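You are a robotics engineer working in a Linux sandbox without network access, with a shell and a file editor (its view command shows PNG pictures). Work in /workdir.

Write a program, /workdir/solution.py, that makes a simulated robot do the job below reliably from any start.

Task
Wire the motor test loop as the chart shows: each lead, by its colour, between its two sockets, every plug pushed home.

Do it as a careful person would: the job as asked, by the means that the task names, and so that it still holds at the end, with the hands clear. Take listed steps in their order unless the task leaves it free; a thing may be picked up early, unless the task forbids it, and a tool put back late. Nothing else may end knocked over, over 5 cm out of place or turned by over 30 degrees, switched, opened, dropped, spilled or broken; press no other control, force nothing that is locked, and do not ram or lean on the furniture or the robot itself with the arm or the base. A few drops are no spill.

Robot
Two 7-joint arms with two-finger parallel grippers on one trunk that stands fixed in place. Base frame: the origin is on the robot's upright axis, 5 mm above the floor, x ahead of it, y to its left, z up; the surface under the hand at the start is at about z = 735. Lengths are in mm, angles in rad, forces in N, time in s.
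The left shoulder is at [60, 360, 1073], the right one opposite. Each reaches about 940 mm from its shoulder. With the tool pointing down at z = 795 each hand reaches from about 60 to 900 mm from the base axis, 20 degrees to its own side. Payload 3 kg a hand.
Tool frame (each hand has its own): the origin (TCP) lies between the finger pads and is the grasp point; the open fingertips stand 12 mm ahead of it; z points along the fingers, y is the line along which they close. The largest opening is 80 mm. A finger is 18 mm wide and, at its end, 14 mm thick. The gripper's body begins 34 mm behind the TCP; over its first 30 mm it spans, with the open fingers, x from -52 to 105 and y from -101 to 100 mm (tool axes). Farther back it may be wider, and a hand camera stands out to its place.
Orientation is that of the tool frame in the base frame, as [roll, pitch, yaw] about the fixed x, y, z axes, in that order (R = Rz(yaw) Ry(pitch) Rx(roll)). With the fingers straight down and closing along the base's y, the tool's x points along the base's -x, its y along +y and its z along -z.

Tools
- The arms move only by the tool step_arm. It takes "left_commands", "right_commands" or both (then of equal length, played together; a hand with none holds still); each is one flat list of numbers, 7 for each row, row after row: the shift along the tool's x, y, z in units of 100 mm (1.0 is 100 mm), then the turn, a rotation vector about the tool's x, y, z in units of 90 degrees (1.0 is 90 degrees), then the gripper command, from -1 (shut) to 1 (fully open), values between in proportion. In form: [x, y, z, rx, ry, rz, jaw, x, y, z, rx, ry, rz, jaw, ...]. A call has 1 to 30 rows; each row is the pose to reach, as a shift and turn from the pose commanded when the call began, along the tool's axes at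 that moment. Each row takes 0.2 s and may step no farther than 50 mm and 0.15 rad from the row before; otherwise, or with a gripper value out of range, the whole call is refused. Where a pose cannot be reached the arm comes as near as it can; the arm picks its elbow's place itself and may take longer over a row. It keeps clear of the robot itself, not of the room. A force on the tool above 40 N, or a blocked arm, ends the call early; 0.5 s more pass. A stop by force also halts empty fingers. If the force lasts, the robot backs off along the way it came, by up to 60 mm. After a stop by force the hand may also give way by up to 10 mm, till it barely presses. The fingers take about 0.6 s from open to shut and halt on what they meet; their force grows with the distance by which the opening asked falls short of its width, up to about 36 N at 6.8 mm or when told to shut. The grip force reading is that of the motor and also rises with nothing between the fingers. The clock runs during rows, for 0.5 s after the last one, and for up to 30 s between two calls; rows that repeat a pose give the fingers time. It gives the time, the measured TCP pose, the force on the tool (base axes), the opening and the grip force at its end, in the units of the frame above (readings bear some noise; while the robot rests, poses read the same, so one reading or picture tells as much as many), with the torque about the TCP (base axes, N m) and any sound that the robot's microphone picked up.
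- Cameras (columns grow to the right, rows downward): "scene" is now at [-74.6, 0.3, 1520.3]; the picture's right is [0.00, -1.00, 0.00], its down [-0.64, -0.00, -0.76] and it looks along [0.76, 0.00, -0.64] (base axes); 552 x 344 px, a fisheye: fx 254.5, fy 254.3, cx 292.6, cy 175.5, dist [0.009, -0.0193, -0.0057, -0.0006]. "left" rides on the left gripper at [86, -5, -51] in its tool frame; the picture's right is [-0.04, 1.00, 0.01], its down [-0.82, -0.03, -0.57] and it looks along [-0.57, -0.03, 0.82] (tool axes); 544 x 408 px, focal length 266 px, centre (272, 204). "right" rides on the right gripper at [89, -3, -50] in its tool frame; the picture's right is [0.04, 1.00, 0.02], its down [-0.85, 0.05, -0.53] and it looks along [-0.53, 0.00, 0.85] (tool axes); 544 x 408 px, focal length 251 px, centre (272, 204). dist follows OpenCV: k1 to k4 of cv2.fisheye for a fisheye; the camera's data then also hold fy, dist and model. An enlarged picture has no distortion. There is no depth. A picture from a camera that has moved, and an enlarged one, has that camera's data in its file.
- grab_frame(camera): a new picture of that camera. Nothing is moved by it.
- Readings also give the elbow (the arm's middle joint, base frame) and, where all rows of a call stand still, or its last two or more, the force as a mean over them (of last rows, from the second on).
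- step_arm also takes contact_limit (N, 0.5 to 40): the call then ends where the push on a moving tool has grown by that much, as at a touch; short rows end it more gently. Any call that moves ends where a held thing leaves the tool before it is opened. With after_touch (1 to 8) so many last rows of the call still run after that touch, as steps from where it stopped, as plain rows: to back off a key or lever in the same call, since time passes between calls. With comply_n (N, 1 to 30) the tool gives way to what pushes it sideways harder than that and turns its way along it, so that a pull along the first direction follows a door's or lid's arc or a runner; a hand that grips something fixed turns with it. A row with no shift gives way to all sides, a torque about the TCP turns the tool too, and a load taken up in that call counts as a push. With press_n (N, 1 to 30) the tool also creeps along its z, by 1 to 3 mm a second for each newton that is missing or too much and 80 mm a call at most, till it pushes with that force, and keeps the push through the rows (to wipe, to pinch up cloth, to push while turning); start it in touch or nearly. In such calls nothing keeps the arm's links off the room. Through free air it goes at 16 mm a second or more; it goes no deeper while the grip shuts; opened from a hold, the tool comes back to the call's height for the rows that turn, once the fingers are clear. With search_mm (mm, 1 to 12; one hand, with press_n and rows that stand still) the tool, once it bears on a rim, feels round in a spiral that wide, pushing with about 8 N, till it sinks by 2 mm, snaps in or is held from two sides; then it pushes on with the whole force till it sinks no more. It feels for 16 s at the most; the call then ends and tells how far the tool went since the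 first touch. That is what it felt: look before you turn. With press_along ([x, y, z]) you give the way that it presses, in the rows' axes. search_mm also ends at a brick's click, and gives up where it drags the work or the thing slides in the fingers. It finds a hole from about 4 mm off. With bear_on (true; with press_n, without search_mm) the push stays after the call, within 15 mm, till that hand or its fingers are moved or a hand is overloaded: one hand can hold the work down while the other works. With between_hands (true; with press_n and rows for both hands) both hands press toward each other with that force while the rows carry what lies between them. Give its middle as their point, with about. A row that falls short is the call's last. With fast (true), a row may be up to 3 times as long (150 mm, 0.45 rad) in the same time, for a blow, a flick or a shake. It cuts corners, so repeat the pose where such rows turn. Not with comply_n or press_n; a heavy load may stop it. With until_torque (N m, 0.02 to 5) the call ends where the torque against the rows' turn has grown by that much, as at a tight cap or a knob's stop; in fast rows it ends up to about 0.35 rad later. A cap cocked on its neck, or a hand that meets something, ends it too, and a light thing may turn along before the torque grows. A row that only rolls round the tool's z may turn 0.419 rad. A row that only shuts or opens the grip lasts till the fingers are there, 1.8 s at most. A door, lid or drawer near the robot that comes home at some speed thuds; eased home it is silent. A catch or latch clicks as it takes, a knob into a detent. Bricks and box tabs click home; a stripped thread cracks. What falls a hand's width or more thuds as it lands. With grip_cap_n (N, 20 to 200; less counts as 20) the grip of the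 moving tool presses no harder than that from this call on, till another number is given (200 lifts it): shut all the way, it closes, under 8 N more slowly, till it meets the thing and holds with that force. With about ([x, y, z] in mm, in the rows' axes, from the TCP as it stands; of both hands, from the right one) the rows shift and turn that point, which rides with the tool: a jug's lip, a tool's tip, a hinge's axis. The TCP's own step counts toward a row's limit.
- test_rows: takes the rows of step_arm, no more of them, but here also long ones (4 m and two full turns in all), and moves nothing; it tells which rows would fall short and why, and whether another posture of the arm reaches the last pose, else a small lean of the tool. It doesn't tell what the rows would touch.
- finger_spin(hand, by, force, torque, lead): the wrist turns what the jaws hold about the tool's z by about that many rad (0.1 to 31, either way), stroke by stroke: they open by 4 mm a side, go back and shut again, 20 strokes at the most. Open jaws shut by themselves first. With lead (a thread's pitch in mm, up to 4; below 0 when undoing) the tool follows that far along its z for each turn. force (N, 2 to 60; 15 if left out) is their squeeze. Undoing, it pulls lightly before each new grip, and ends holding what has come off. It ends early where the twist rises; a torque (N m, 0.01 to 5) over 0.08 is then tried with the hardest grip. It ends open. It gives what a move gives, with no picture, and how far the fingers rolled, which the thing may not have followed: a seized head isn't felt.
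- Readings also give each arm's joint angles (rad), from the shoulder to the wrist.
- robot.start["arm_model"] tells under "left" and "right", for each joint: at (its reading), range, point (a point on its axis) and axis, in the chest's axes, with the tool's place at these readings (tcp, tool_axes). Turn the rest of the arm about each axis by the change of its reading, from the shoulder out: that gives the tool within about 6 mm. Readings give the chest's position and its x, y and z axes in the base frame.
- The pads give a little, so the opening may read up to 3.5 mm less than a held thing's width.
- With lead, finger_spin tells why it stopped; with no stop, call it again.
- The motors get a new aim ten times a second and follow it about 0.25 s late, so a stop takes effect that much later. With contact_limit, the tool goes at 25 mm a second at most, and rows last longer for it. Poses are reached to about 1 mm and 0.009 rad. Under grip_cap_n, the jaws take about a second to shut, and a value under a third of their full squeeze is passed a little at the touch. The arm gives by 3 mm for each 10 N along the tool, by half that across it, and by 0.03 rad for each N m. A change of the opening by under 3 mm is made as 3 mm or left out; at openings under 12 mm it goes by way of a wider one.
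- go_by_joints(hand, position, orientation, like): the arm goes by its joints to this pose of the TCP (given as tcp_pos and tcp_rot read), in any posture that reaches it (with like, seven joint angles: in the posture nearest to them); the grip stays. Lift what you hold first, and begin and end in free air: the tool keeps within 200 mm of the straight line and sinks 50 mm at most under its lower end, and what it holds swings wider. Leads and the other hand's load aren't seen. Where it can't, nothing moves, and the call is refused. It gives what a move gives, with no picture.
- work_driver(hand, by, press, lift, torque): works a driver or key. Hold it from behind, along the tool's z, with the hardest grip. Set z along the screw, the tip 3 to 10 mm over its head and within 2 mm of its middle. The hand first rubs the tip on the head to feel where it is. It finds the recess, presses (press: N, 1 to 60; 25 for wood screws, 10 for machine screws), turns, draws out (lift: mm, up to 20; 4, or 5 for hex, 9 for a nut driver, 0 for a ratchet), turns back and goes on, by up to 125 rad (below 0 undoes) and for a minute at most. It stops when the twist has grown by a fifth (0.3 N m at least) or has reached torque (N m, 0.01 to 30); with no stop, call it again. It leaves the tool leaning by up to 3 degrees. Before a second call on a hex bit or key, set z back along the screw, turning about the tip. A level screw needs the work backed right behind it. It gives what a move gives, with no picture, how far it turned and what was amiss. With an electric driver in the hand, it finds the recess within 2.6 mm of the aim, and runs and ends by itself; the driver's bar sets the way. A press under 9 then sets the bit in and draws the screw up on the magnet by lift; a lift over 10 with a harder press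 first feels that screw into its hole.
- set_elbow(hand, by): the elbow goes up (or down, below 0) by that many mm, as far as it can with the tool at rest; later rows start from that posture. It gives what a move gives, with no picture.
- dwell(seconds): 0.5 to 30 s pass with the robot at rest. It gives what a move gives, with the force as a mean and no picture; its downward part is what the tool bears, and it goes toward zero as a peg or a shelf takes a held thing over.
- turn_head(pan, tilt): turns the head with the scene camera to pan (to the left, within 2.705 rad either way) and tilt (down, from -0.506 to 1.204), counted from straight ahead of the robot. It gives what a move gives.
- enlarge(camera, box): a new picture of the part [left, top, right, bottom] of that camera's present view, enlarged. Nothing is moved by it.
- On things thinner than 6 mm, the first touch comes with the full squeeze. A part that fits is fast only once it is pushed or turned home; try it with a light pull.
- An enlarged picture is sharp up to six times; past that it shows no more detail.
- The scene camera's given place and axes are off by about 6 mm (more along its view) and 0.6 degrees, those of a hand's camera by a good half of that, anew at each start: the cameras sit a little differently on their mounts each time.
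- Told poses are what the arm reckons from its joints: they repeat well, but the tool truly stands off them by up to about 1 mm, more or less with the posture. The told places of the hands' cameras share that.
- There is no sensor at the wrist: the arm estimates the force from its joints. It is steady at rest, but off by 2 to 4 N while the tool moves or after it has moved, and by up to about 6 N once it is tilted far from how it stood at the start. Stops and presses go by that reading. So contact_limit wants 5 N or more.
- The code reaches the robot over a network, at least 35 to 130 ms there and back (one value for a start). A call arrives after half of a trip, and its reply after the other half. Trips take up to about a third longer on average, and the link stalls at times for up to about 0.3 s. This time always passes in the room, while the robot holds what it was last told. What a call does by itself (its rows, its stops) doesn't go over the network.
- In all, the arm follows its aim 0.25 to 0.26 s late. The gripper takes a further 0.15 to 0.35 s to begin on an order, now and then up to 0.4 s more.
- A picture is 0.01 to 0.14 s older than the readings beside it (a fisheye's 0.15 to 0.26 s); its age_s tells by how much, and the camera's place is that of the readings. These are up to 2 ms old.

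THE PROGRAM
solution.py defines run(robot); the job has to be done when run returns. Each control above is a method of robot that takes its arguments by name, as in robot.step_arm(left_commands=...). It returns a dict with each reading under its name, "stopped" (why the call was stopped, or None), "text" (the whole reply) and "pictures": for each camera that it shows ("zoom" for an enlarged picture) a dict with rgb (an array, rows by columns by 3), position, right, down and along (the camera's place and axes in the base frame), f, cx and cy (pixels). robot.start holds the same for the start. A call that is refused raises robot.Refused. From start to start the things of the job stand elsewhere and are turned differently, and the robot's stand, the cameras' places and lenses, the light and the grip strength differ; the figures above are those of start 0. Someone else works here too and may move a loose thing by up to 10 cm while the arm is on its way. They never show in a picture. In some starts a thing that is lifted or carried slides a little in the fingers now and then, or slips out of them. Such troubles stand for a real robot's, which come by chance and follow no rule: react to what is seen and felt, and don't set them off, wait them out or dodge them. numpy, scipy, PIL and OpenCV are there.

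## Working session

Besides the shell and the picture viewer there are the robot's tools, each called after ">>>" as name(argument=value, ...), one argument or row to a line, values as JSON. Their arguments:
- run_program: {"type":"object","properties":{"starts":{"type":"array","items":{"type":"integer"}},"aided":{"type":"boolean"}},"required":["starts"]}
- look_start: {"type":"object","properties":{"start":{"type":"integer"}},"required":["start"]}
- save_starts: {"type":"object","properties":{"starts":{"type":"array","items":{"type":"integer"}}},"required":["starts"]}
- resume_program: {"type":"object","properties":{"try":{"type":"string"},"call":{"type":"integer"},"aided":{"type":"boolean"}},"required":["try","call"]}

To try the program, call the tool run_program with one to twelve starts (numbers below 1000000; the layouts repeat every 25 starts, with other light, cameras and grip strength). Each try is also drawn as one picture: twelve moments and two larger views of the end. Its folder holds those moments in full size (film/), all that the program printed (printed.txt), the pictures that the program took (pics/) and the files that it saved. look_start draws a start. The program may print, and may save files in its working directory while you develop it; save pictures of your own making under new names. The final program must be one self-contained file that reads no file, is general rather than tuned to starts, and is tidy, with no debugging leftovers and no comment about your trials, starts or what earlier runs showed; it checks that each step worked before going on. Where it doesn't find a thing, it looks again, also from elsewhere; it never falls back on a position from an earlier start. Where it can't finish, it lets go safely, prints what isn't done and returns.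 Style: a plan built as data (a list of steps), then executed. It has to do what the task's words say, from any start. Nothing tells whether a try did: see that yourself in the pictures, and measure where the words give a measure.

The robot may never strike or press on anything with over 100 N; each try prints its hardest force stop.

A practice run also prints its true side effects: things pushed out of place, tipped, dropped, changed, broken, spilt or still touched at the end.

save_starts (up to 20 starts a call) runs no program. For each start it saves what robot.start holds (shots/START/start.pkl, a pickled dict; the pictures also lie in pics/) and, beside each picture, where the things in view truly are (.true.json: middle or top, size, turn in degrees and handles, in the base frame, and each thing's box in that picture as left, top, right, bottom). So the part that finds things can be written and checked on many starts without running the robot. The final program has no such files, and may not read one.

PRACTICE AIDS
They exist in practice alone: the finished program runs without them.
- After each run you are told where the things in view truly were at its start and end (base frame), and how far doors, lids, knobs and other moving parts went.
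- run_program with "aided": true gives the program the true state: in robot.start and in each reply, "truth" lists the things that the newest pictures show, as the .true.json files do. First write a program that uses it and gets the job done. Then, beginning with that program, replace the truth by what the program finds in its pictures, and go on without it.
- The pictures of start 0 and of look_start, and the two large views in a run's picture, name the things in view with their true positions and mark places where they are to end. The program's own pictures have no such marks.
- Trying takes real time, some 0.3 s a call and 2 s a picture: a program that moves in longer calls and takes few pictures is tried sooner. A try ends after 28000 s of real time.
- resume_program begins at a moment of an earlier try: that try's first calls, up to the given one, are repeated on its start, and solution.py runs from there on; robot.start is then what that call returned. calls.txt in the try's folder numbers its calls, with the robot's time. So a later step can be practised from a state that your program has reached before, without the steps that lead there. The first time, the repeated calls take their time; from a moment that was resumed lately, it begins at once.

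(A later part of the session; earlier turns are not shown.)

```bash
cd /workdir && cat src/c_map.py
```

```text
# ---------------------------------------------------------------- the table and what lies on it

class Bench:
    """The row of boxes. Its own axes run into the sockets, to the left and up from the table."""

    def __init__(self, sockets):
        self.sockets = np.array(sockets)
        self.heading = heading_of(self.sockets[:2].mean(0) - self.sockets[-2:].mean(0)) - np.pi / 2
        self.axes = np.array([along(self.heading), across(self.heading), UP])
        self.origin = self.sockets.mean(0) - SOCKET_HEIGHT * UP
        self.half_length = length(self.sockets[0] - self.sockets[-1]) / 2
        self.outline = None  # corners of the table top, once it has been seen

    @property
    def table_z(self):
        return self.origin[2]

    def local(self, points):
        return (np.asarray(points) - self.origin) @ self.axes.T

    def world(self, points):
        return self.origin + np.asarray(points, float) @ self.axes

    def at_height(self, points, height):
        return np.asarray(points) * [1, 1, 0] + (self.table_z + height) * UP

    def blocks(self):
        """Low and high corners, in the bench's axes, of the boxes and the fittings on them."""
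        blocks = []
        for foot in self.local(self.sockets.reshape(BOXES, 2, 3).mean(1)) * [1, 1, 0]:
            blocks.append((foot + [0, -BOX_WIDTH / 2, 0], foot + [BOX_DEPTH, BOX_WIDTH / 2, BOX_HEIGHT]))
            blocks.append((foot + [10, -42, BOX_HEIGHT], foot + [BOX_DEPTH - 10, 42, BOX_FITTING_HEIGHT]))
        return blocks

    def hulls(self):
        return [self.world(grid(*zip(low, high))) for low, high in self.blocks()]


@dataclass
class Cord:
    """Points on a lead, its headings there towards a chosen place, and how far along it that is."""
    points: np.ndarray
    headings: np.ndarray
    distances: np.ndarray

    def where(self, mask):
        return Cord(self.points[mask], self.headings[mask], self.distances[mask])


def label_pixels(rgb, usable, surely_table, cell):
    """Labels for a picture from above, and the mask of what looks like the bare table top."""
    smooth = blur(rgb, 0.7)
    logs = np.log(smooth + 12)
    table = np.median(logs[surely_table if surely_table.sum() * cell ** 2 > 3000 else usable], axis=0)
    tint = logs - logs[..., 1:2]
    off_tint = np.abs(tint - (table - table[1])).max(-1)
    off_light = np.abs(logs[..., 1] - table[1])
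    plain = shrink(usable & (off_tint < 0.17) & (off_light < 0.6), 1.5)
    for _ in range(2):
        weight = blur(plain, 9 / cell)[..., None] + 0.01
        ground = (blur(logs * plain[..., None], 9 / cell) + 0.01 * table) / weight
        red, green, blue = np.moveaxis(logs - ground, -1, 0)
        plain &= np.abs(green) < 0.15
    warm, cool = tint[..., 0], tint[..., 2]
    light = (red + green) / 2
    glaring = (smooth[..., 0] > 225) & (light > 0.2) & (green - blue > -0.1)
    greyish = np.abs(warm - cool) < 0.55 * (ground[..., 0] - ground[..., 2])
    tests = {
        "red": (warm > 0.6) & (red - green > 0.3),
        "green": (warm < -0.22) & (red - green < -0.3) & (cool < -0.15),
        "blue": (cool > 0.15) & (cool - warm > 0.3),
        "yellow": (((1.4 * light - blue > 0.3) & (green - blue > 0.08)) | glaring) & (red - green < 0.2),
    }
    apart = ~grow(np.any(list(tests.values()), axis=0), 2.5 / cell)
    dark = (light < -0.9) | ((light < -0.55) & (greyish | (red - blue < -0.15)))
    sheen = (greyish & grow(dark & apart, 3 / cell)) | shrink(grow(dark & apart, 2 / cell), 2 / cell)
    core = ((dark | sheen) & apart) | (light < -1.1)
    tests["black"] = core | (grow(core, 1.5 / cell) & (light < -0.4))
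    odd = (np.abs(red - green) > 0.14) | (np.abs(blue - green) > 0.18) | (green > 0.3) | dark
    labels = np.select([~usable, *tests.values(), odd], [UNSEEN, *map(COLOURS.index, tests), OTHER], TABLE)
    return labels.astype(np.uint8), plain & (off_light < 0.33)


class TableMap:
    """What some views show on the table, as a grid of labels along the base's x and y."""

    def __init__(self, bench, views, corners, cell, height, hulls=()):
        self.bench, self.cell, self.eye = bench, cell, views[0].origin
        self.low = bench.at_height(np.min(corners, axis=0), height)
        shape = tuple((np.ptp(corners, axis=0)[:2] / cell).astype(int) + 1)
        points = self.points(np.indices(shape).transpose(1, 2, 0))
        self.labels = np.full(shape, UNSEEN, np.uint8)
        self.bare = np.zeros(shape, bool)
        self.on_table = self.inside([bench.outline]) if bench.outline is not None else np.ones(shape, bool)
        shadows = [self.seen_at(hull) for hull in bench.hulls() + list(hulls) if hull[:, 2].min() < self.eye[2] - 20]
        free = self.on_table & ~grow(self.inside(shadows), 1.5 / cell)
        before = self.inside([bench.world(grid([-250, 0], [-300, 400], [0]))])
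        for view in views:
            usable = free & view.shows(points)
            if usable.sum() * cell ** 2 < 1500:
                continue
            window = ndimage.find_objects(usable.astype(np.uint8))[0]
            labels, bare = label_pixels(view.resample(points[window]), usable[window], (usable & before)[window], cell)
            self.labels[window] = np.where(self.labels[window] == UNSEEN, labels, self.labels[window])
            self.bare[window] |= bare
        self.drop_shadows(bench.local(points)[..., 0] < -8)
        self.bulky = self.find_bulky() & (np.abs(bench.local(points)[..., 1]) > bench.half_length)
        self.labels[self.bulky] = OTHER
        self.traces, self.distances = {}, {}

    def points(self, indices):
        indices = np.asarray(indices, float)
        return self.low + np.concatenate([indices * self.cell, np.zeros_like(indices[..., :1])], -1)

    def indices(self, points):
        return (np.asarray(points) - self.low)[..., :2] / self.cell

    def at(self, image, points):
        return pick_pixels(image, self.indices(points)[..., ::-1])

    def seen_at(self, points, z=None):
        """Where the sight lines through points meet the level z, by default that of the map."""
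        drop = np.maximum(self.eye[2] - points[..., 2:], 15.0)
        return self.eye + (points - self.eye) * (self.eye[2] - (self.low[2] if z is None else z)) / drop

    def inside(self, hulls):
        mask = np.zeros(self.labels.shape, np.uint8)
        for hull in hulls:
            cv2.fillConvexPoly(mask, cv2.convexHull(np.round(self.indices(hull)[:, ::-1]).astype(np.int32)), 1)
        return mask > 0

    def table_outline(self):
        top = grow(shrink(self.bare, 3 / self.cell), 10 / self.cell)
        parts, _ = ndimage.label(shrink(top, 9 / self.cell))
        cells = np.argwhere(parts == np.bincount(parts.ravel())[1:].argmax() + 1)
        return self.points(cv2.convexHull(cells.astype(np.int32))[:, 0])

    def drop_shadows(self, before_boxes):
        """Dark patches that lie wholly between the boxes or beside other leads are no part of the black lead."""
        black = self.labels == BLACK
        parts, count = ndimage.label(grow(black, 1.5))
        in_the_open = black & before_boxes & ~grow(self.labels < BLACK, 5 / self.cell)
        areas = np.bincount(parts[in_the_open], minlength=count + 1) * self.cell ** 2
        self.labels[black & (areas < 45)[parts]] = OTHER

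    def find_bulky(self):
        """Things other than leads: patches that are too broad for a plug and have no cord."""
        cords = np.zeros(self.labels.shape, bool)
        for index in range(len(COLOURS)):
            mask = self.labels == index
            parts, count = ndimage.label(grow(mask, 1.5 / self.cell))
            spans = [max(s.stop - s.start for s in box) * self.cell for box in ndimage.find_objects(parts)]
            cords |= np.r_[False, np.greater(spans, 62)][parts]
        things = (self.labels != TABLE) & (self.labels != UNSEEN) & ~grow(cords, 2 / self.cell)
        cores = shrink(grow(things, 3 / self.cell), 11.5 / self.cell)
        return grow(cores, 12 / self.cell) & ~cords

    def plugs(self, colour):
        """Loose plugs of a colour, the clearest first: broad stretches in which a cord ends."""
        own = self.labels == COLOURS.index(colour)
        unsure = (grow((self.labels < TABLE) & ~own, 1 / self.cell) | (self.labels == UNSEEN)) & ~own
        present = blur(own + 0.5 * unsure, 0.8 / self.cell)
        absent = 1 - blur(own, 0.8 / self.cell)
        seeds = np.argwhere(blur(own, 3 / self.cell) > 0.72)
        seeds = self.points(seeds[(seeds % max(1, round(2 / self.cell)) == 0).all(1)])
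        poses = np.array([[x, y, h] for x, y, _ in seeds for h in np.arange(32) * np.pi / 16]).reshape(-1, 3)
        scores = self.plug_scores(poses, present, absent)
        found = []
        while len(poses) and scores.max() > 0.45 and len(found) < 8:
            pose = poses[scores.argmax()]
            keep = length(poses[:, :2] - pose[:2]) > 10
            poses, scores = poses[keep], scores[keep]
            for step in (1.0, 0.3):
                tries = pose + grid(*[np.arange(-3, 4) * step] * 3) * [1, 1, 0.05]
                fits = self.plug_scores(tries, present, absent)
                pose = tries[fits >= fits.max() - 0.004].mean(0)
            middle = self.seen_at(np.r_[pose[:2], self.low[2]], self.bench.table_z + PLUG_RADIUS)
            found.append(Plug(colour, middle + BARREL / 2 * along(pose[2]), wrap(pose[2]), fits.max()))
        plugs = []
        for plug in sorted(found, key=lambda plug: -plug.score):
            taken = [other.behind(distance) for other in plugs for distance in (14, 28, 42)]
            if plug.score > 0.55 and all(length(plug.behind(BARREL / 2) - spot) > 9 for spot in taken):
                plugs.append(plug)
        return plugs

    def plug_scores(self, poses, present, absent):
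        """How well plugs fit whose barrels have these middles and headings (x, y, heading)."""
        middles = np.column_stack([poses[:, :2], np.full(len(poses), self.low[2])])
        ahead, aside = along(poses[:, 2]), across(poses[:, 2])
        slant = (middles - self.eye) / (self.eye[2] - self.low[2])
        wide = PLUG_RADIUS * np.hypot(1, (slant * aside).sum(1))
        long = BARREL / 2 + 0.7 * PLUG_RADIUS * np.abs((slant * ahead).sum(1))

        def probe(image, spots):
            """Spots are given in half lengths and half widths of the barrel as it is seen."""
            return self.at(image, middles[:, None] + (ahead * long[:, None])[:, None] * spots[:, :1]
                           + (aside * wide[:, None])[:, None] * spots[:, 1:])

        stations = np.linspace(-0.75, 0.75, 6)
        bends = np.linspace(-1.9, 1.9, 31)
        cord = np.column_stack([-1.57 - 0.93 * np.cos(bends), 2.3 * np.sin(bends)])
        parts = [
            probe(present, grid(stations, [-0.75, 0.75])).mean(1),
            probe(present, grid([0.9], [-0.5, 0, 0.5])).mean(1),
            probe(present, grid([-1.1, -1.3, -1.5], [0])).mean(1),
            (np.minimum(probe(present, cord) / 0.8, 1) * np.minimum(1.2 - 0.25 * np.abs(bends), 1)).max(1),
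            probe(absent, grid(stations, [-1.3, 1.3])).mean(1),
            probe(absent, grid([1.12, 1.25], [-0.7, 0.7])).mean(1),
            probe(absent, grid([2.3], np.linspace(-1, 1, 7))).min(1) * 0.35 + 0.65,
        ]
        return np.prod(np.clip(parts, 0.02, 1), axis=0) ** 0.5

    def trace(self, colour):
        """Points along a cord, its headings there (either way round), and the links between them.

        Links also span the stretches on which the cord is hidden.
        """
        if colour not in self.traces:
            own = self.labels == COLOURS.index(colour)
            ridge = blur(own, 1.5 / self.cell)
            crest = ridge > np.maximum(0.45, 0.93 * ndimage.maximum_filter(ridge, int(3 / self.cell) | 1))
            cells = np.argwhere(own & crest)
            cells = cells[np.argsort(-blur(own, 2.5 / self.cell)[tuple(cells.T)])]
            cells = cells[np.unique(cells // round(7 / self.cell), axis=0, return_index=True)[1]]
            dx, dy = np.gradient(ridge)
            twice = [blur(part, 3 / self.cell)[tuple(cells.T)] for part in (2 * dx * dy, dx * dx - dy * dy)]
            points = self.points(cells)
            gaps = length(points[:, None] - points)
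            between = points[:, None] + (points - points[:, None]) * np.linspace(0.1, 0.9, 9)[:, None, None, None]
            covered = self.at(self.distances_to(self.labels != TABLE), between).max(0) < 2.5
            links = np.where(gaps < np.where(covered, 220, 22), gaps + 0.2 * np.maximum(gaps - 14, 0), 0)
            self.traces[colour] = points, np.arctan2(*twice) / 2 + np.pi / 2, sparse.csr_matrix(links)
        return self.traces[colour]

    def cord(self, colour, start):
        """The part of a lead that can be followed from the point start."""
        points, headings, links = self.trace(colour)
        if not len(points):
            return Cord(points, headings, np.zeros(0))
        points = self.seen_at(points, self.bench.table_z + CORD_RADIUS)
        gaps = length((points - start)[:, :2])
        distances = csgraph.dijkstra(links, indices=gaps.argmin()) + gaps.min()
        points, headings, distances = (values[np.isfinite(distances)] for values in (points, headings, distances))
        steps, gains = points - points[:, None], distances - distances[:, None]
        near = (length(steps) < 22) & (np.abs(gains) < 30)
        away = (np.einsum("ijk,ik->ij", steps, along(headings)) * gains * near).sum(1) > 0
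        return Cord(points, wrap(headings + np.pi * away), distances)

    def clearances(self, colour):
        """Two images: the distance to the lead of this colour, and to everything else."""
        if colour not in self.distances:
            own = self.labels == COLOURS.index(colour)
            odd = (self.labels == OTHER) | (self.labels == BLACK)
            odd = grow(shrink(odd & ~grow(own, 4 / self.cell), 1.1 / self.cell), 1.1 / self.cell)
            foreign = (odd | ((self.labels < BLACK) & ~own)).astype(np.uint8)
            for other in set(COLOURS) - {colour}:
                points, _, links = self.trace(other)
                solid = ((links > 0).sum(1) - (links > 14).sum(1)).A1 > 0
                for ends in np.transpose(csgraph.minimum_spanning_tree(links[solid][:, solid]).nonzero()):
                    first, last = np.round(self.indices(points[solid][ends])[:, ::-1]).astype(int).tolist()
                    cv2.line(foreign, first, last, 1, round(3 / self.cell))
            foreign[self.labels == UNSEEN] = 0
            self.distances[colour] = self.distances_to(own), self.distances_to(foreign > 0)
        return self.distances[colour]

    def distances_to(self, mask):
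        return np.minimum(cv2.distanceTransform((~mask).astype(np.uint8), cv2.DIST_L2, 5) * self.cell, 999)


class Skyline:
    """The heights above the table that a hand has to clear: boxes, seated plugs, other things."""

    CELL = 2.0
    LOW = np.array([-520.0, -700.0])
    SHAPE = (380, 750)

    def __init__(self, bench, survey, seated):
        self.bench = bench
        cells = self.LOW + np.indices(self.SHAPE).transpose(1, 2, 0) * self.CELL
        floor = bench.world(np.dstack([cells, np.zeros(self.SHAPE)]))
        heights = 38.0 * (survey.at(survey.bulky.astype(np.float32), floor) > 0.5)
        plugs = [(foot + [-BARREL - CONE - 12, -7, 0], foot + [0, 7, PLUG_RADIUS])
                 for foot in bench.local(bench.sockets[list(seated)])]
        for low, high in bench.blocks() + plugs:
            under = ((cells >= low[:2]) & (cells <= high[:2])).all(-1)
            heights[under] = np.maximum(heights[under], high[2])
        self.heights = cv2.dilate(heights, disc(5 / self.CELL))

    def clears(self, points):
        """Whether all points, along the last axis but one, are above what stands there."""
        local = self.bench.local(points)
        cells = np.clip(np.round((local[..., :2] - self.LOW) / self.CELL), 0, np.subtract(self.SHAPE, 1)).astype(int)
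        heights = self.heights[cells[..., 0], cells[..., 1]]
        return ((heights == 0) | (local[..., 2] > heights + 3)).all(-1)
```

>>> run_program(
  starts=[67,68,69,70,71,72,73,74],
  aided=true,
)

```text
start 67: the program ran to its end; ended at 1046 s after 601 calls; force stops 1, the hardest at 40 N; side effects: none; picture: runs/040_start67/film.png
truly, at the start (base frame, mm): red test lead middle [666.0, 154.0, 747.0]; red plug middle [631.0, 340.0, 749.0], turned -104.0 degrees; red plug middle [639.0, -55.0, 749.0], turned -138.0 degrees; yellow test lead middle [566.0, 141.0, 746.0]; yellow plug middle [506.0, 344.0, 749.0], turned 59.0 degrees; yellow plug middle [545.0, -82.0, 749.0], turned -146.0 degrees; green test lead middle [744.0, 231.0, 746.0]; green plug middle [663.0, 455.0, 749.0], turned 30.0 degrees; green plug middle [781.0, -9.0, 749.0], turned -170.0 degrees; blue test lead middle [674.0, 107.0, 746.0]; blue plug middle [583.0, 327.0, 749.0], turned 22.0 degrees; blue plug middle [715.0, -109.0, 749.0], turned -26.0 degrees; black test lead middle [727.0, 42.0, 746.0]; black plug middle [658.0, 276.0, 749.0], turned -166.0 degrees; black plug middle [798.0, -191.0, 749.0], turned 22.0 degrees; orange fuse link middle [685.0, 529.0, 757.0], turned -110.0 degrees
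truly, at the end (base frame, mm): red test lead middle [615.0, 298.0, 757.0]; red plug middle [748.0, 231.0, 776.0], turned -81.0 degrees; yellow test lead middle [664.0, 128.0, 757.0]; yellow plug middle [784.0, -26.0, 776.0], turned 98.0 degrees; yellow plug middle [741.0, 276.0, 776.0], turned -82.0 degrees; green test lead middle [668.0, -74.0, 757.0]; green plug middle [803.0, -155.0, 776.0], turned 101.0 degrees; blue test lead middle [710.0, -65.0, 768.0]; blue plug middle [766.0, 102.0, 776.0], turned -82.0 degrees; blue plug middle [796.0, -110.0, 776.0], turned -83.0 degrees; black test lead middle [630.0, 259.0, 755.0]; black plug middle [723.0, 405.0, 776.0], turned 100.0 degrees; orange fuse link middle [685.0, 529.0, 757.0], turned -110.0 degrees; black dimmer knob middle [620.0, 615.0, 751.0], turned -52.0 degrees; brown spares box left lid wing middle [673.0, -572.0, 745.0], turned to 0.0 degrees (shut 90.0, open 0.0); white switch module middle [739.0, 583.0, 761.0], turned -74.0 degrees
truly, parts that move: brown spares box lid flap turns from 90 (shut) to 0 (open) degrees: 0 at the start, 0 to 0 on the way, 0 at the end; brown spares box left lid wing turns from 90 (shut) to 0 (open) degrees: 0 at the start, 0 to 0 on the way, 0 at the end
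yellow lead: a plug is not in its socket; trying again
red lead: it is caught on something; trying again
blue lead: seen from close by, it cannot be taken there; trying again
blue lead: seen from close by, it cannot be taken there; trying again
All leads are connected.

start 68: the program ran to its end; ended at 778 s after 468 calls; force stops 0; side effects: none; picture: runs/040_start68/film.png
truly, at the start (base frame, mm): red test lead middle [643.0, 83.0, 743.0]; red plug middle [637.0, 326.0, 746.0], turned 128.0 degrees; red plug middle [648.0, -159.0, 746.0], turned 177.0 degrees; yellow test lead middle [629.0, 73.0, 743.0]; yellow plug middle [664.0, 307.0, 746.0], turned 5.0 degrees; yellow plug middle [597.0, -162.0, 746.0], turned 172.0 degrees; green test lead middle [737.0, -99.0, 743.0]; green plug middle [738.0, 140.0, 746.0], turned -7.0 degrees; green plug middle [686.0, -329.0, 746.0], turned 157.0 degrees; blue test lead middle [606.0, -11.0, 744.0]; blue plug middle [554.0, 219.0, 746.0], turned -141.0 degrees; blue plug middle [600.0, -243.0, 746.0], turned -27.0 degrees; black test lead middle [688.0, -54.0, 743.0]; black plug middle [728.0, 184.0, 746.0], turned 177.0 degrees; black plug middle [676.0, -295.0, 746.0], turned 7.0 degrees; white switch module middle [825.0, 381.0, 758.0], turned -79.0 degrees
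truly, at the end (base frame, mm): red test lead middle [674.0, 140.0, 752.0]; red plug middle [802.0, 203.0, 772.0], turned 86.0 degrees; red plug middle [794.0, 73.0, 772.0], turned 90.0 degrees; yellow test lead middle [685.0, -24.0, 753.0]; yellow plug middle [797.0, 118.0, 772.0], turned 86.0 degrees; yellow plug middle [778.0, -186.0, 772.0], turned 88.0 degrees; green test lead middle [659.0, -208.0, 751.0]; green plug middle [770.0, -316.0, 772.0], turned 28.0 degrees; green plug middle [781.0, -141.0, 772.0], turned 88.0 degrees; blue test lead middle [672.0, -175.0, 758.0]; blue plug middle [786.0, -56.0, 772.0], turned 83.0 degrees; blue plug middle [772.0, -271.0, 772.0], turned 87.0 degrees; black test lead middle [685.0, 124.0, 751.0]; black plug middle [789.0, -12.0, 772.0], turned 84.0 degrees; black dimmer knob middle [715.0, 506.0, 749.0], turned -88.0 degrees; orange fuse link middle [756.0, 462.0, 752.0], turned -36.0 degrees
truly, parts that move: brown spares box lid flap turns from 90 (shut) to 0 (open) degrees: 0 at the start, 0 to 0 on the way, 0 at the end
green lead: the fingers do not hold it (they are 24.8 mm apart); trying again
All leads are connected.

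start 69: the program ran to its end; ended at 797 s after 483 calls; force stops 0; side effects: none; picture: runs/040_start69/film.png
truly, at the start (base frame, mm): red test lead middle [592.0, -5.0, 747.0]; red plug middle [600.0, 209.0, 749.0], turned -53.0 degrees; red plug middle [571.0, -226.0, 749.0], turned 179.0 degrees; yellow test lead middle [519.0, 98.0, 747.0]; yellow plug middle [518.0, 325.0, 749.0], turned -48.0 degrees; yellow plug middle [559.0, -131.0, 749.0], turned -140.0 degrees; green test lead middle [684.0, 72.0, 746.0]; green plug middle [704.0, 286.0, 749.0], turned 67.0 degrees; green plug middle [664.0, -163.0, 749.0], turned 175.0 degrees; blue test lead middle [594.0, 11.0, 747.0]; blue plug middle [588.0, 237.0, 749.0], turned -37.0 degrees; blue plug middle [648.0, -220.0, 749.0], turned 177.0 degrees; black test lead middle [704.0, 25.0, 747.0]; black plug middle [643.0, 254.0, 749.0], turned 8.0 degrees; black plug middle [729.0, -208.0, 749.0], turned -170.0 degrees; orange fuse link middle [637.0, 500.0, 757.0], turned -36.0 degrees
truly, at the end (base frame, mm): red test lead middle [619.0, 253.0, 757.0]; red plug middle [732.0, 337.0, 776.0], turned -82.0 degrees; yellow test lead middle [664.0, 93.0, 758.0]; yellow plug middle [743.0, 253.0, 776.0], turned -82.0 degrees; yellow plug middle [781.0, -50.0, 776.0], turned -84.0 degrees; green test lead middle [666.0, -112.0, 757.0]; green plug middle [797.0, -179.0, 776.0], turned 99.0 degrees; green plug middle [775.0, -5.0, 776.0], turned 97.0 degrees; blue test lead middle [661.0, -48.0, 755.0]; blue plug middle [765.0, 79.0, 776.0], turned -79.0 degrees; blue plug middle [792.0, -134.0, 776.0], turned -85.0 degrees; black test lead middle [633.0, 230.0, 755.0]; black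 plug middle [759.0, 124.0, 776.0], turned -82.0 degrees; black plug middle [727.0, 382.0, 776.0], turned 98.0 degrees; orange fuse link middle [637.0, 500.0, 757.0], turned -36.0 degrees; black dimmer knob middle [576.0, 560.0, 752.0], turned -48.0 degrees
truly, parts that move: brown spares box lid flap turns from 90 (shut) to 0 (open) degrees: 0 at the start, 0 to 0 on the way, 0 at the end; brown spares box left lid wing turns from 90 (shut) to 0 (open) degrees: 0 at the start, 0 to 0 on the way, 0 at the end
All leads are connected.

start 70: the program ran to its end; ended at 795 s after 472 calls; force stops 0; side effects: none; picture: runs/040_start70/film.png
truly, at the start (base frame, mm): red test lead middle [649.0, 216.0, 735.0]; red plug middle [665.0, 452.0, 738.0], turned -34.0 degrees; red plug middle [651.0, -27.0, 738.0], turned -180.0 degrees; yellow test lead middle [592.0, 86.0, 737.0]; yellow plug middle [603.0, 308.0, 738.0], turned -37.0 degrees; yellow plug middle [683.0, -120.0, 738.0], turned -10.0 degrees; green test lead middle [725.0, 181.0, 735.0]; green plug middle [747.0, 386.0, 738.0], turned -33.0 degrees; green plug middle [757.0, -29.0, 738.0], turned 160.0 degrees; blue test lead middle [557.0, 25.0, 735.0]; blue plug middle [534.0, 267.0, 738.0], turned -171.0 degrees; blue plug middle [568.0, -218.0, 738.0], turned -6.0 degrees; black test lead middle [678.0, 116.0, 735.0]; black plug middle [644.0, 357.0, 738.0], turned 9.0 degrees; black plug middle [744.0, -102.0, 738.0], turned -118.0 degrees
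truly, at the end (base frame, mm): red test lead middle [653.0, 207.0, 746.0]; red plug middle [771.0, 188.0, 766.0], turned -85.0 degrees; red plug middle [760.0, 317.0, 766.0], turned 95.0 degrees; yellow test lead middle [682.0, 59.0, 750.0]; yellow plug middle [767.0, 235.0, 766.0], turned -85.0 degrees; yellow plug middle [792.0, -71.0, 766.0], turned -86.0 degrees; green test lead middle [676.0, -96.0, 747.0]; green plug middle [788.0, -24.0, 766.0], turned 94.0 degrees; green plug middle [803.0, -201.0, 766.0], turned -86.0 degrees; blue test lead middle [671.0, -59.0, 747.0]; blue plug middle [799.0, -154.0, 766.0], turned -104.0 degrees; black test lead middle [654.0, 233.0, 744.0]; black plug middle [756.0, 365.0, 766.0], turned -84.0 degrees; black dimmer knob middle [639.0, 571.0, 740.0], turned -70.0 degrees; orange fuse link middle [692.0, 552.0, 745.0], turned -74.0 degrees; brown spares box left lid wing middle [651.0, -608.0, 734.0], turned to 0.0 degrees (shut 90.0, open 0.0)
truly, parts that move: brown spares box lid flap turns from 90 (shut) to 0 (open) degrees: 0 at the start, 0 to 0 on the way, 0 at the end; brown spares box left lid wing turns from 90 (shut) to 0 (open) degrees: 0 at the start, 0 to 0 on the way, 0 at the end; brown spares box lid turns from 90 (shut) to 0 (open) degrees: 0 at the start, 0 to 0 on the way, 0 at the end; brown spares box right lid wing turns from 90 (shut) to 0 (open) degrees: 0 at the start, 0 to 0 on the way, 0 at the end
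red lead: the fingers do not hold it (they are 0.0 mm apart); trying again
All leads are connected.

start 71: the program ran to its end; ended at 772 s after 444 calls; force stops 0; side effects: none; picture: runs/040_start71/film.png
truly, at the start (base frame, mm): red test lead middle [574.0, 282.0, 739.0]; red plug middle [562.0, 525.0, 741.0], turned 5.0 degrees; red plug middle [571.0, 39.0, 741.0], turned -169.0 degrees; yellow test lead middle [572.0, 155.0, 739.0]; yellow plug middle [541.0, 381.0, 741.0], turned 163.0 degrees; yellow plug middle [661.0, -53.0, 741.0], turned 5.0 degrees; green test lead middle [659.0, 296.0, 738.0]; green plug middle [611.0, 529.0, 741.0], turned -6.0 degrees; green plug middle [743.0, 69.0, 741.0], turned -159.0 degrees; blue test lead middle [477.0, 166.0, 738.0]; blue plug middle [460.0, 396.0, 741.0], turned 8.0 degrees; blue plug middle [595.0, -24.0, 741.0], turned -126.0 degrees; black test lead middle [675.0, 212.0, 739.0]; black plug middle [648.0, 429.0, 741.0], turned -140.0 degrees; black plug middle [696.0, 0.0, 741.0], turned 36.0 degrees; orange fuse link middle [540.0, 597.0, 749.0], turned -103.0 degrees
truly, at the end (base frame, mm): red test lead middle [587.0, 333.0, 748.0]; red plug middle [688.0, 441.0, 768.0], turned -76.0 degrees; red plug middle [718.0, 314.0, 768.0], turned -77.0 degrees; yellow test lead middle [642.0, 190.0, 754.0]; yellow plug middle [707.0, 359.0, 768.0], turned -77.0 degrees; green test lead middle [668.0, 2.0, 748.0]; green plug middle [769.0, 106.0, 768.0], turned -76.0 degrees; green plug middle [810.0, -64.0, 768.0], turned -80.0 degrees; blue test lead middle [661.0, 53.0, 747.0]; blue plug middle [800.0, -21.0, 768.0], turned -75.0 degrees; black test lead middle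 [601.0, 329.0, 747.0]; black plug middle [677.0, 485.0, 768.0], turned -74.0 degrees; black plug middle [738.0, 232.0, 768.0], turned -95.0 degrees; orange fuse link middle [540.0, 597.0, 749.0], turned -103.0 degrees; brown spares box left lid wing middle [721.0, -492.0, 737.0], turned to 0.0 degrees (shut 90.0, open 0.0); white switch module middle [683.0, 632.0, 755.0], turned -31.0 degrees
truly, parts that move: brown spares box lid flap turns from 90 (shut) to 0 (open) degrees: 0 at the start, 0 to 0 on the way, 0 at the end; brown spares box left lid wing turns from 90 (shut) to 0 (open) degrees: 0 at the start, 0 to 0 on the way, 0 at the end; brown spares box left back ear turns from 90 (shut) to 0 (open) degrees: 0 at the start, 0 to 0 on the way, 0 at the end
All leads are connected.

start 72: the program ran to its end; ended at 860 s after 484 calls; force stops 0; side effects: none; picture: runs/040_start72/film.png
truly, at the start (base frame, mm): red test lead middle [640.0, 203.0, 740.0]; red plug middle [602.0, 444.0, 743.0], turned 88.0 degrees; red plug middle [677.0, -38.0, 743.0], turned -175.0 degrees; yellow test lead middle [493.0, 164.0, 740.0]; yellow plug middle [501.0, 378.0, 743.0], turned 152.0 degrees; yellow plug middle [572.0, -48.0, 743.0], turned 3.0 degrees; green test lead middle [699.0, 56.0, 743.0]; green plug middle [720.0, 271.0, 743.0], turned 153.0 degrees; green plug middle [808.0, -150.0, 743.0], turned 32.0 degrees; blue test lead middle [616.0, 88.0, 740.0]; blue plug middle [527.0, 310.0, 743.0], turned -152.0 degrees; blue plug middle [606.0, -138.0, 743.0], turned -29.0 degrees; black test lead middle [663.0, 114.0, 742.0]; black plug middle [645.0, 344.0, 744.0], turned -96.0 degrees; black plug middle [728.0,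 -112.0, 743.0], turned -8.0 degrees; orange fuse link middle [602.0, 527.0, 750.0], turned -24.0 degrees
truly, at the end (base frame, mm): red test lead middle [605.0, 279.0, 750.0]; red plug middle [715.0, 377.0, 772.0], turned 99.0 degrees; yellow test lead middle [654.0, 133.0, 755.0]; yellow plug middle [729.0, 296.0, 772.0], turned 97.0 degrees; yellow plug middle [782.0, -7.0, 772.0], turned -79.0 degrees; green test lead middle [671.0, -71.0, 753.0]; green plug middle [774.0, 40.0, 772.0], turned 100.0 degrees; green plug middle [805.0, -135.0, 772.0], turned 100.0 degrees; blue test lead middle [661.0, -7.0, 750.0]; blue plug middle [797.0, -88.0, 772.0], turned 154.0 degrees; black test lead middle [622.0, 268.0, 748.0]; black plug middle [752.0, 168.0, 772.0], turned -80.0 degrees; orange fuse link middle [602.0, 527.0, 750.0], turned -24.0 degrees; black dimmer knob middle [558.0, 653.0, 746.0], turned -108.0 degrees; brown spares box left lid wing middle [691.0, -555.0, 739.0], turned to 0.0 degrees (shut 90.0, open 0.0); white switch module middle [713.0, 624.0, 756.0], turned -111.0 degrees
truly, parts that move: brown spares box lid flap turns from 90 (shut) to 0 (open) degrees: 0 at the start, 0 to 0 on the way, 0 at the end; brown spares box left lid wing turns from 90 (shut) to 0 (open) degrees: 0 at the start, 0 to 0 on the way, 0 at the end; brown spares box lid turns from 90 (shut) to 0 (open) degrees: 0 at the start, 0 to 0 on the way, 0 at the end; brown spares box left back ear turns from 90 (shut) to 0 (open) degrees: 0 at the start, 0 to 0 on the way, 0 at the end; brown spares box right lid wing turns from 90 (shut) to 0 (open) degrees: 0 at the start, 0 to 0 on the way, 0 at the end
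black lead: the plug does not sit well in the fingers; trying again
All leads are connected.

start 73: the program ran to its end; ended at 796 s after 476 calls; force stops 0; side effects: none; picture: runs/040_start73/film.png
truly, at the start (base frame, mm): red test lead middle [622.0, -24.0, 750.0]; red plug middle [634.0, 187.0, 753.0], turned -141.0 degrees; red plug middle [625.0, -230.0, 753.0], turned -124.0 degrees; yellow test lead middle [546.0, -78.0, 750.0]; yellow plug middle [594.0, 148.0, 753.0], turned 153.0 degrees; yellow plug middle [557.0, -311.0, 753.0], turned -7.0 degrees; green test lead middle [764.0, -52.0, 750.0]; green plug middle [816.0, 183.0, 753.0], turned -17.0 degrees; green plug middle [654.0, -251.0, 753.0], turned 127.0 degrees; blue test lead middle [550.0, -159.0, 750.0]; blue plug middle [607.0, 78.0, 753.0], turned -11.0 degrees; blue plug middle [493.0, -397.0, 753.0], turned -9.0 degrees; black test lead middle [736.0, -138.0, 750.0]; black plug middle [752.0, 102.0, 753.0], turned -171.0 degrees; black plug middle [716.0, -376.0, 753.0], turned 12.0 degrees; orange fuse link middle [731.0, 354.0, 760.0], turned -97.0 degrees
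truly, at the end (base frame, mm): red test lead middle [672.0, 81.0, 763.0]; red plug middle [782.0, 3.0, 781.0], turned 77.0 degrees; red plug middle [804.0, 131.0, 781.0], turned -100.0 degrees; yellow test lead middle [663.0, -84.0, 761.0]; yellow plug middle [790.0, 49.0, 781.0], turned -99.0 degrees; yellow plug middle [738.0, -254.0, 781.0], turned -102.0 degrees; green test lead middle [616.0, -264.0, 759.0]; green plug middle [716.0, -382.0, 781.0], turned 79.0 degrees; green plug middle [746.0, -208.0, 781.0], turned 81.0 degrees; blue test lead middle [627.0, -202.0, 761.0]; blue plug middle [724.0, -336.0, 781.0], turned 81.0 degrees; blue plug middle [760.0, -126.0, 781.0], turned 84.0 degrees; black test lead middle [687.0, 72.0, 766.0]; black plug middle [812.0, 177.0, 781.0], turned -99.0 degrees; black plug middle [768.0, -79.0, 781.0], turned -100.0 degrees; black dimmer knob middle [717.0, 424.0, 755.0], turned -134.0 degrees
truly, parts that move: brown spares box lid flap turns from 90 (shut) to 0 (open) degrees: 0 at the start, 0 to 0 on the way, 0 at the end
All leads are connected.

start 74: the program ran to its end; ended at 1034 s after 648 calls; force stops 0; side effects: none; picture: runs/040_start74/film.png
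truly, at the start (base frame, mm): red test lead middle [593.0, 39.0, 746.0]; red plug middle [627.0, 281.0, 749.0], turned 5.0 degrees; red plug middle [559.0, -202.0, 749.0], turned 170.0 degrees; yellow test lead middle [584.0, 104.0, 747.0]; yellow plug middle [538.0, 333.0, 749.0], turned 169.0 degrees; yellow plug middle [614.0, -119.0, 749.0], turned -18.0 degrees; green test lead middle [753.0, 161.0, 746.0]; green plug middle [656.0, 357.0, 749.0], turned -122.0 degrees; green plug middle [761.0, -79.0, 749.0], turned 165.0 degrees; blue test lead middle [683.0, 12.0, 748.0]; blue plug middle [579.0, 218.0, 749.0], turned 16.0 degrees; blue plug middle [685.0, -213.0, 749.0], turned 168.0 degrees; black test lead middle [686.0, -8.0, 746.0]; black plug middle [648.0, 214.0, 749.0], turned -26.0 degrees; black plug middle [725.0, -238.0, 749.0], turned 179.0 degrees; orange fuse link middle [653.0, 469.0, 757.0], turned -60.0 degrees
truly, at the end (base frame, mm): red test lead middle [629.0, 230.0, 757.0]; red plug middle [746.0, 319.0, 777.0], turned 88.0 degrees; yellow test lead middle [662.0, 73.0, 757.0]; yellow plug middle [753.0, 236.0, 777.0], turned -85.0 degrees; yellow plug middle [776.0, -70.0, 777.0], turned -86.0 degrees; green test lead middle [657.0, -118.0, 757.0]; green plug middle [786.0, -200.0, 777.0], turned 95.0 degrees; blue test lead middle [613.0, -38.0, 753.0]; blue plug middle [698.0, -134.0, 750.0], turned 90.0 degrees; black test lead middle [643.0, 216.0, 756.0]; black plug middle [763.0, 106.0, 777.0], turned 93.0 degrees; black plug middle [743.0, 366.0, 777.0], turned 96.0 degrees; orange fuse link middle [653.0, 469.0, 757.0], turned -60.0 degrees; black dimmer knob middle [612.0, 602.0, 752.0], turned -45.0 degrees; brown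 spares box left lid wing middle [631.0, -607.0, 745.0], turned to 0.0 degrees (shut 90.0, open 0.0); brown spares box lid flap middle [724.0, -511.0, 745.0], turned to 0.0 degrees (shut 90.0, open 0.0)
truly, parts that move: brown spares box left lid wing turns from 90 (shut) to 0 (open) degrees: 0 at the start, 0 to 0 on the way, 0 at the end; brown spares box lid flap turns from 90 (shut) to 0 (open) degrees: 0 at the start, 0 to 0 on the way, 0 at the end; brown spares box lid turns from 90 (shut) to 0 (open) degrees: 0 at the start, 0 to 0 on the way, 0 at the end
green lead: the plug does not sit well in the fingers; trying again
blue lead: the plug does not go in; trying again
Could not plug in an end: the right arm cannot get clear
Could not plug in an end: the right arm cannot get clear
Could not plug in an end: the right arm cannot get clear
Could not plug in an end: the right arm cannot get clear
Could not plug in an end: the right arm cannot get clear
Not done: the blue lead(s).
```

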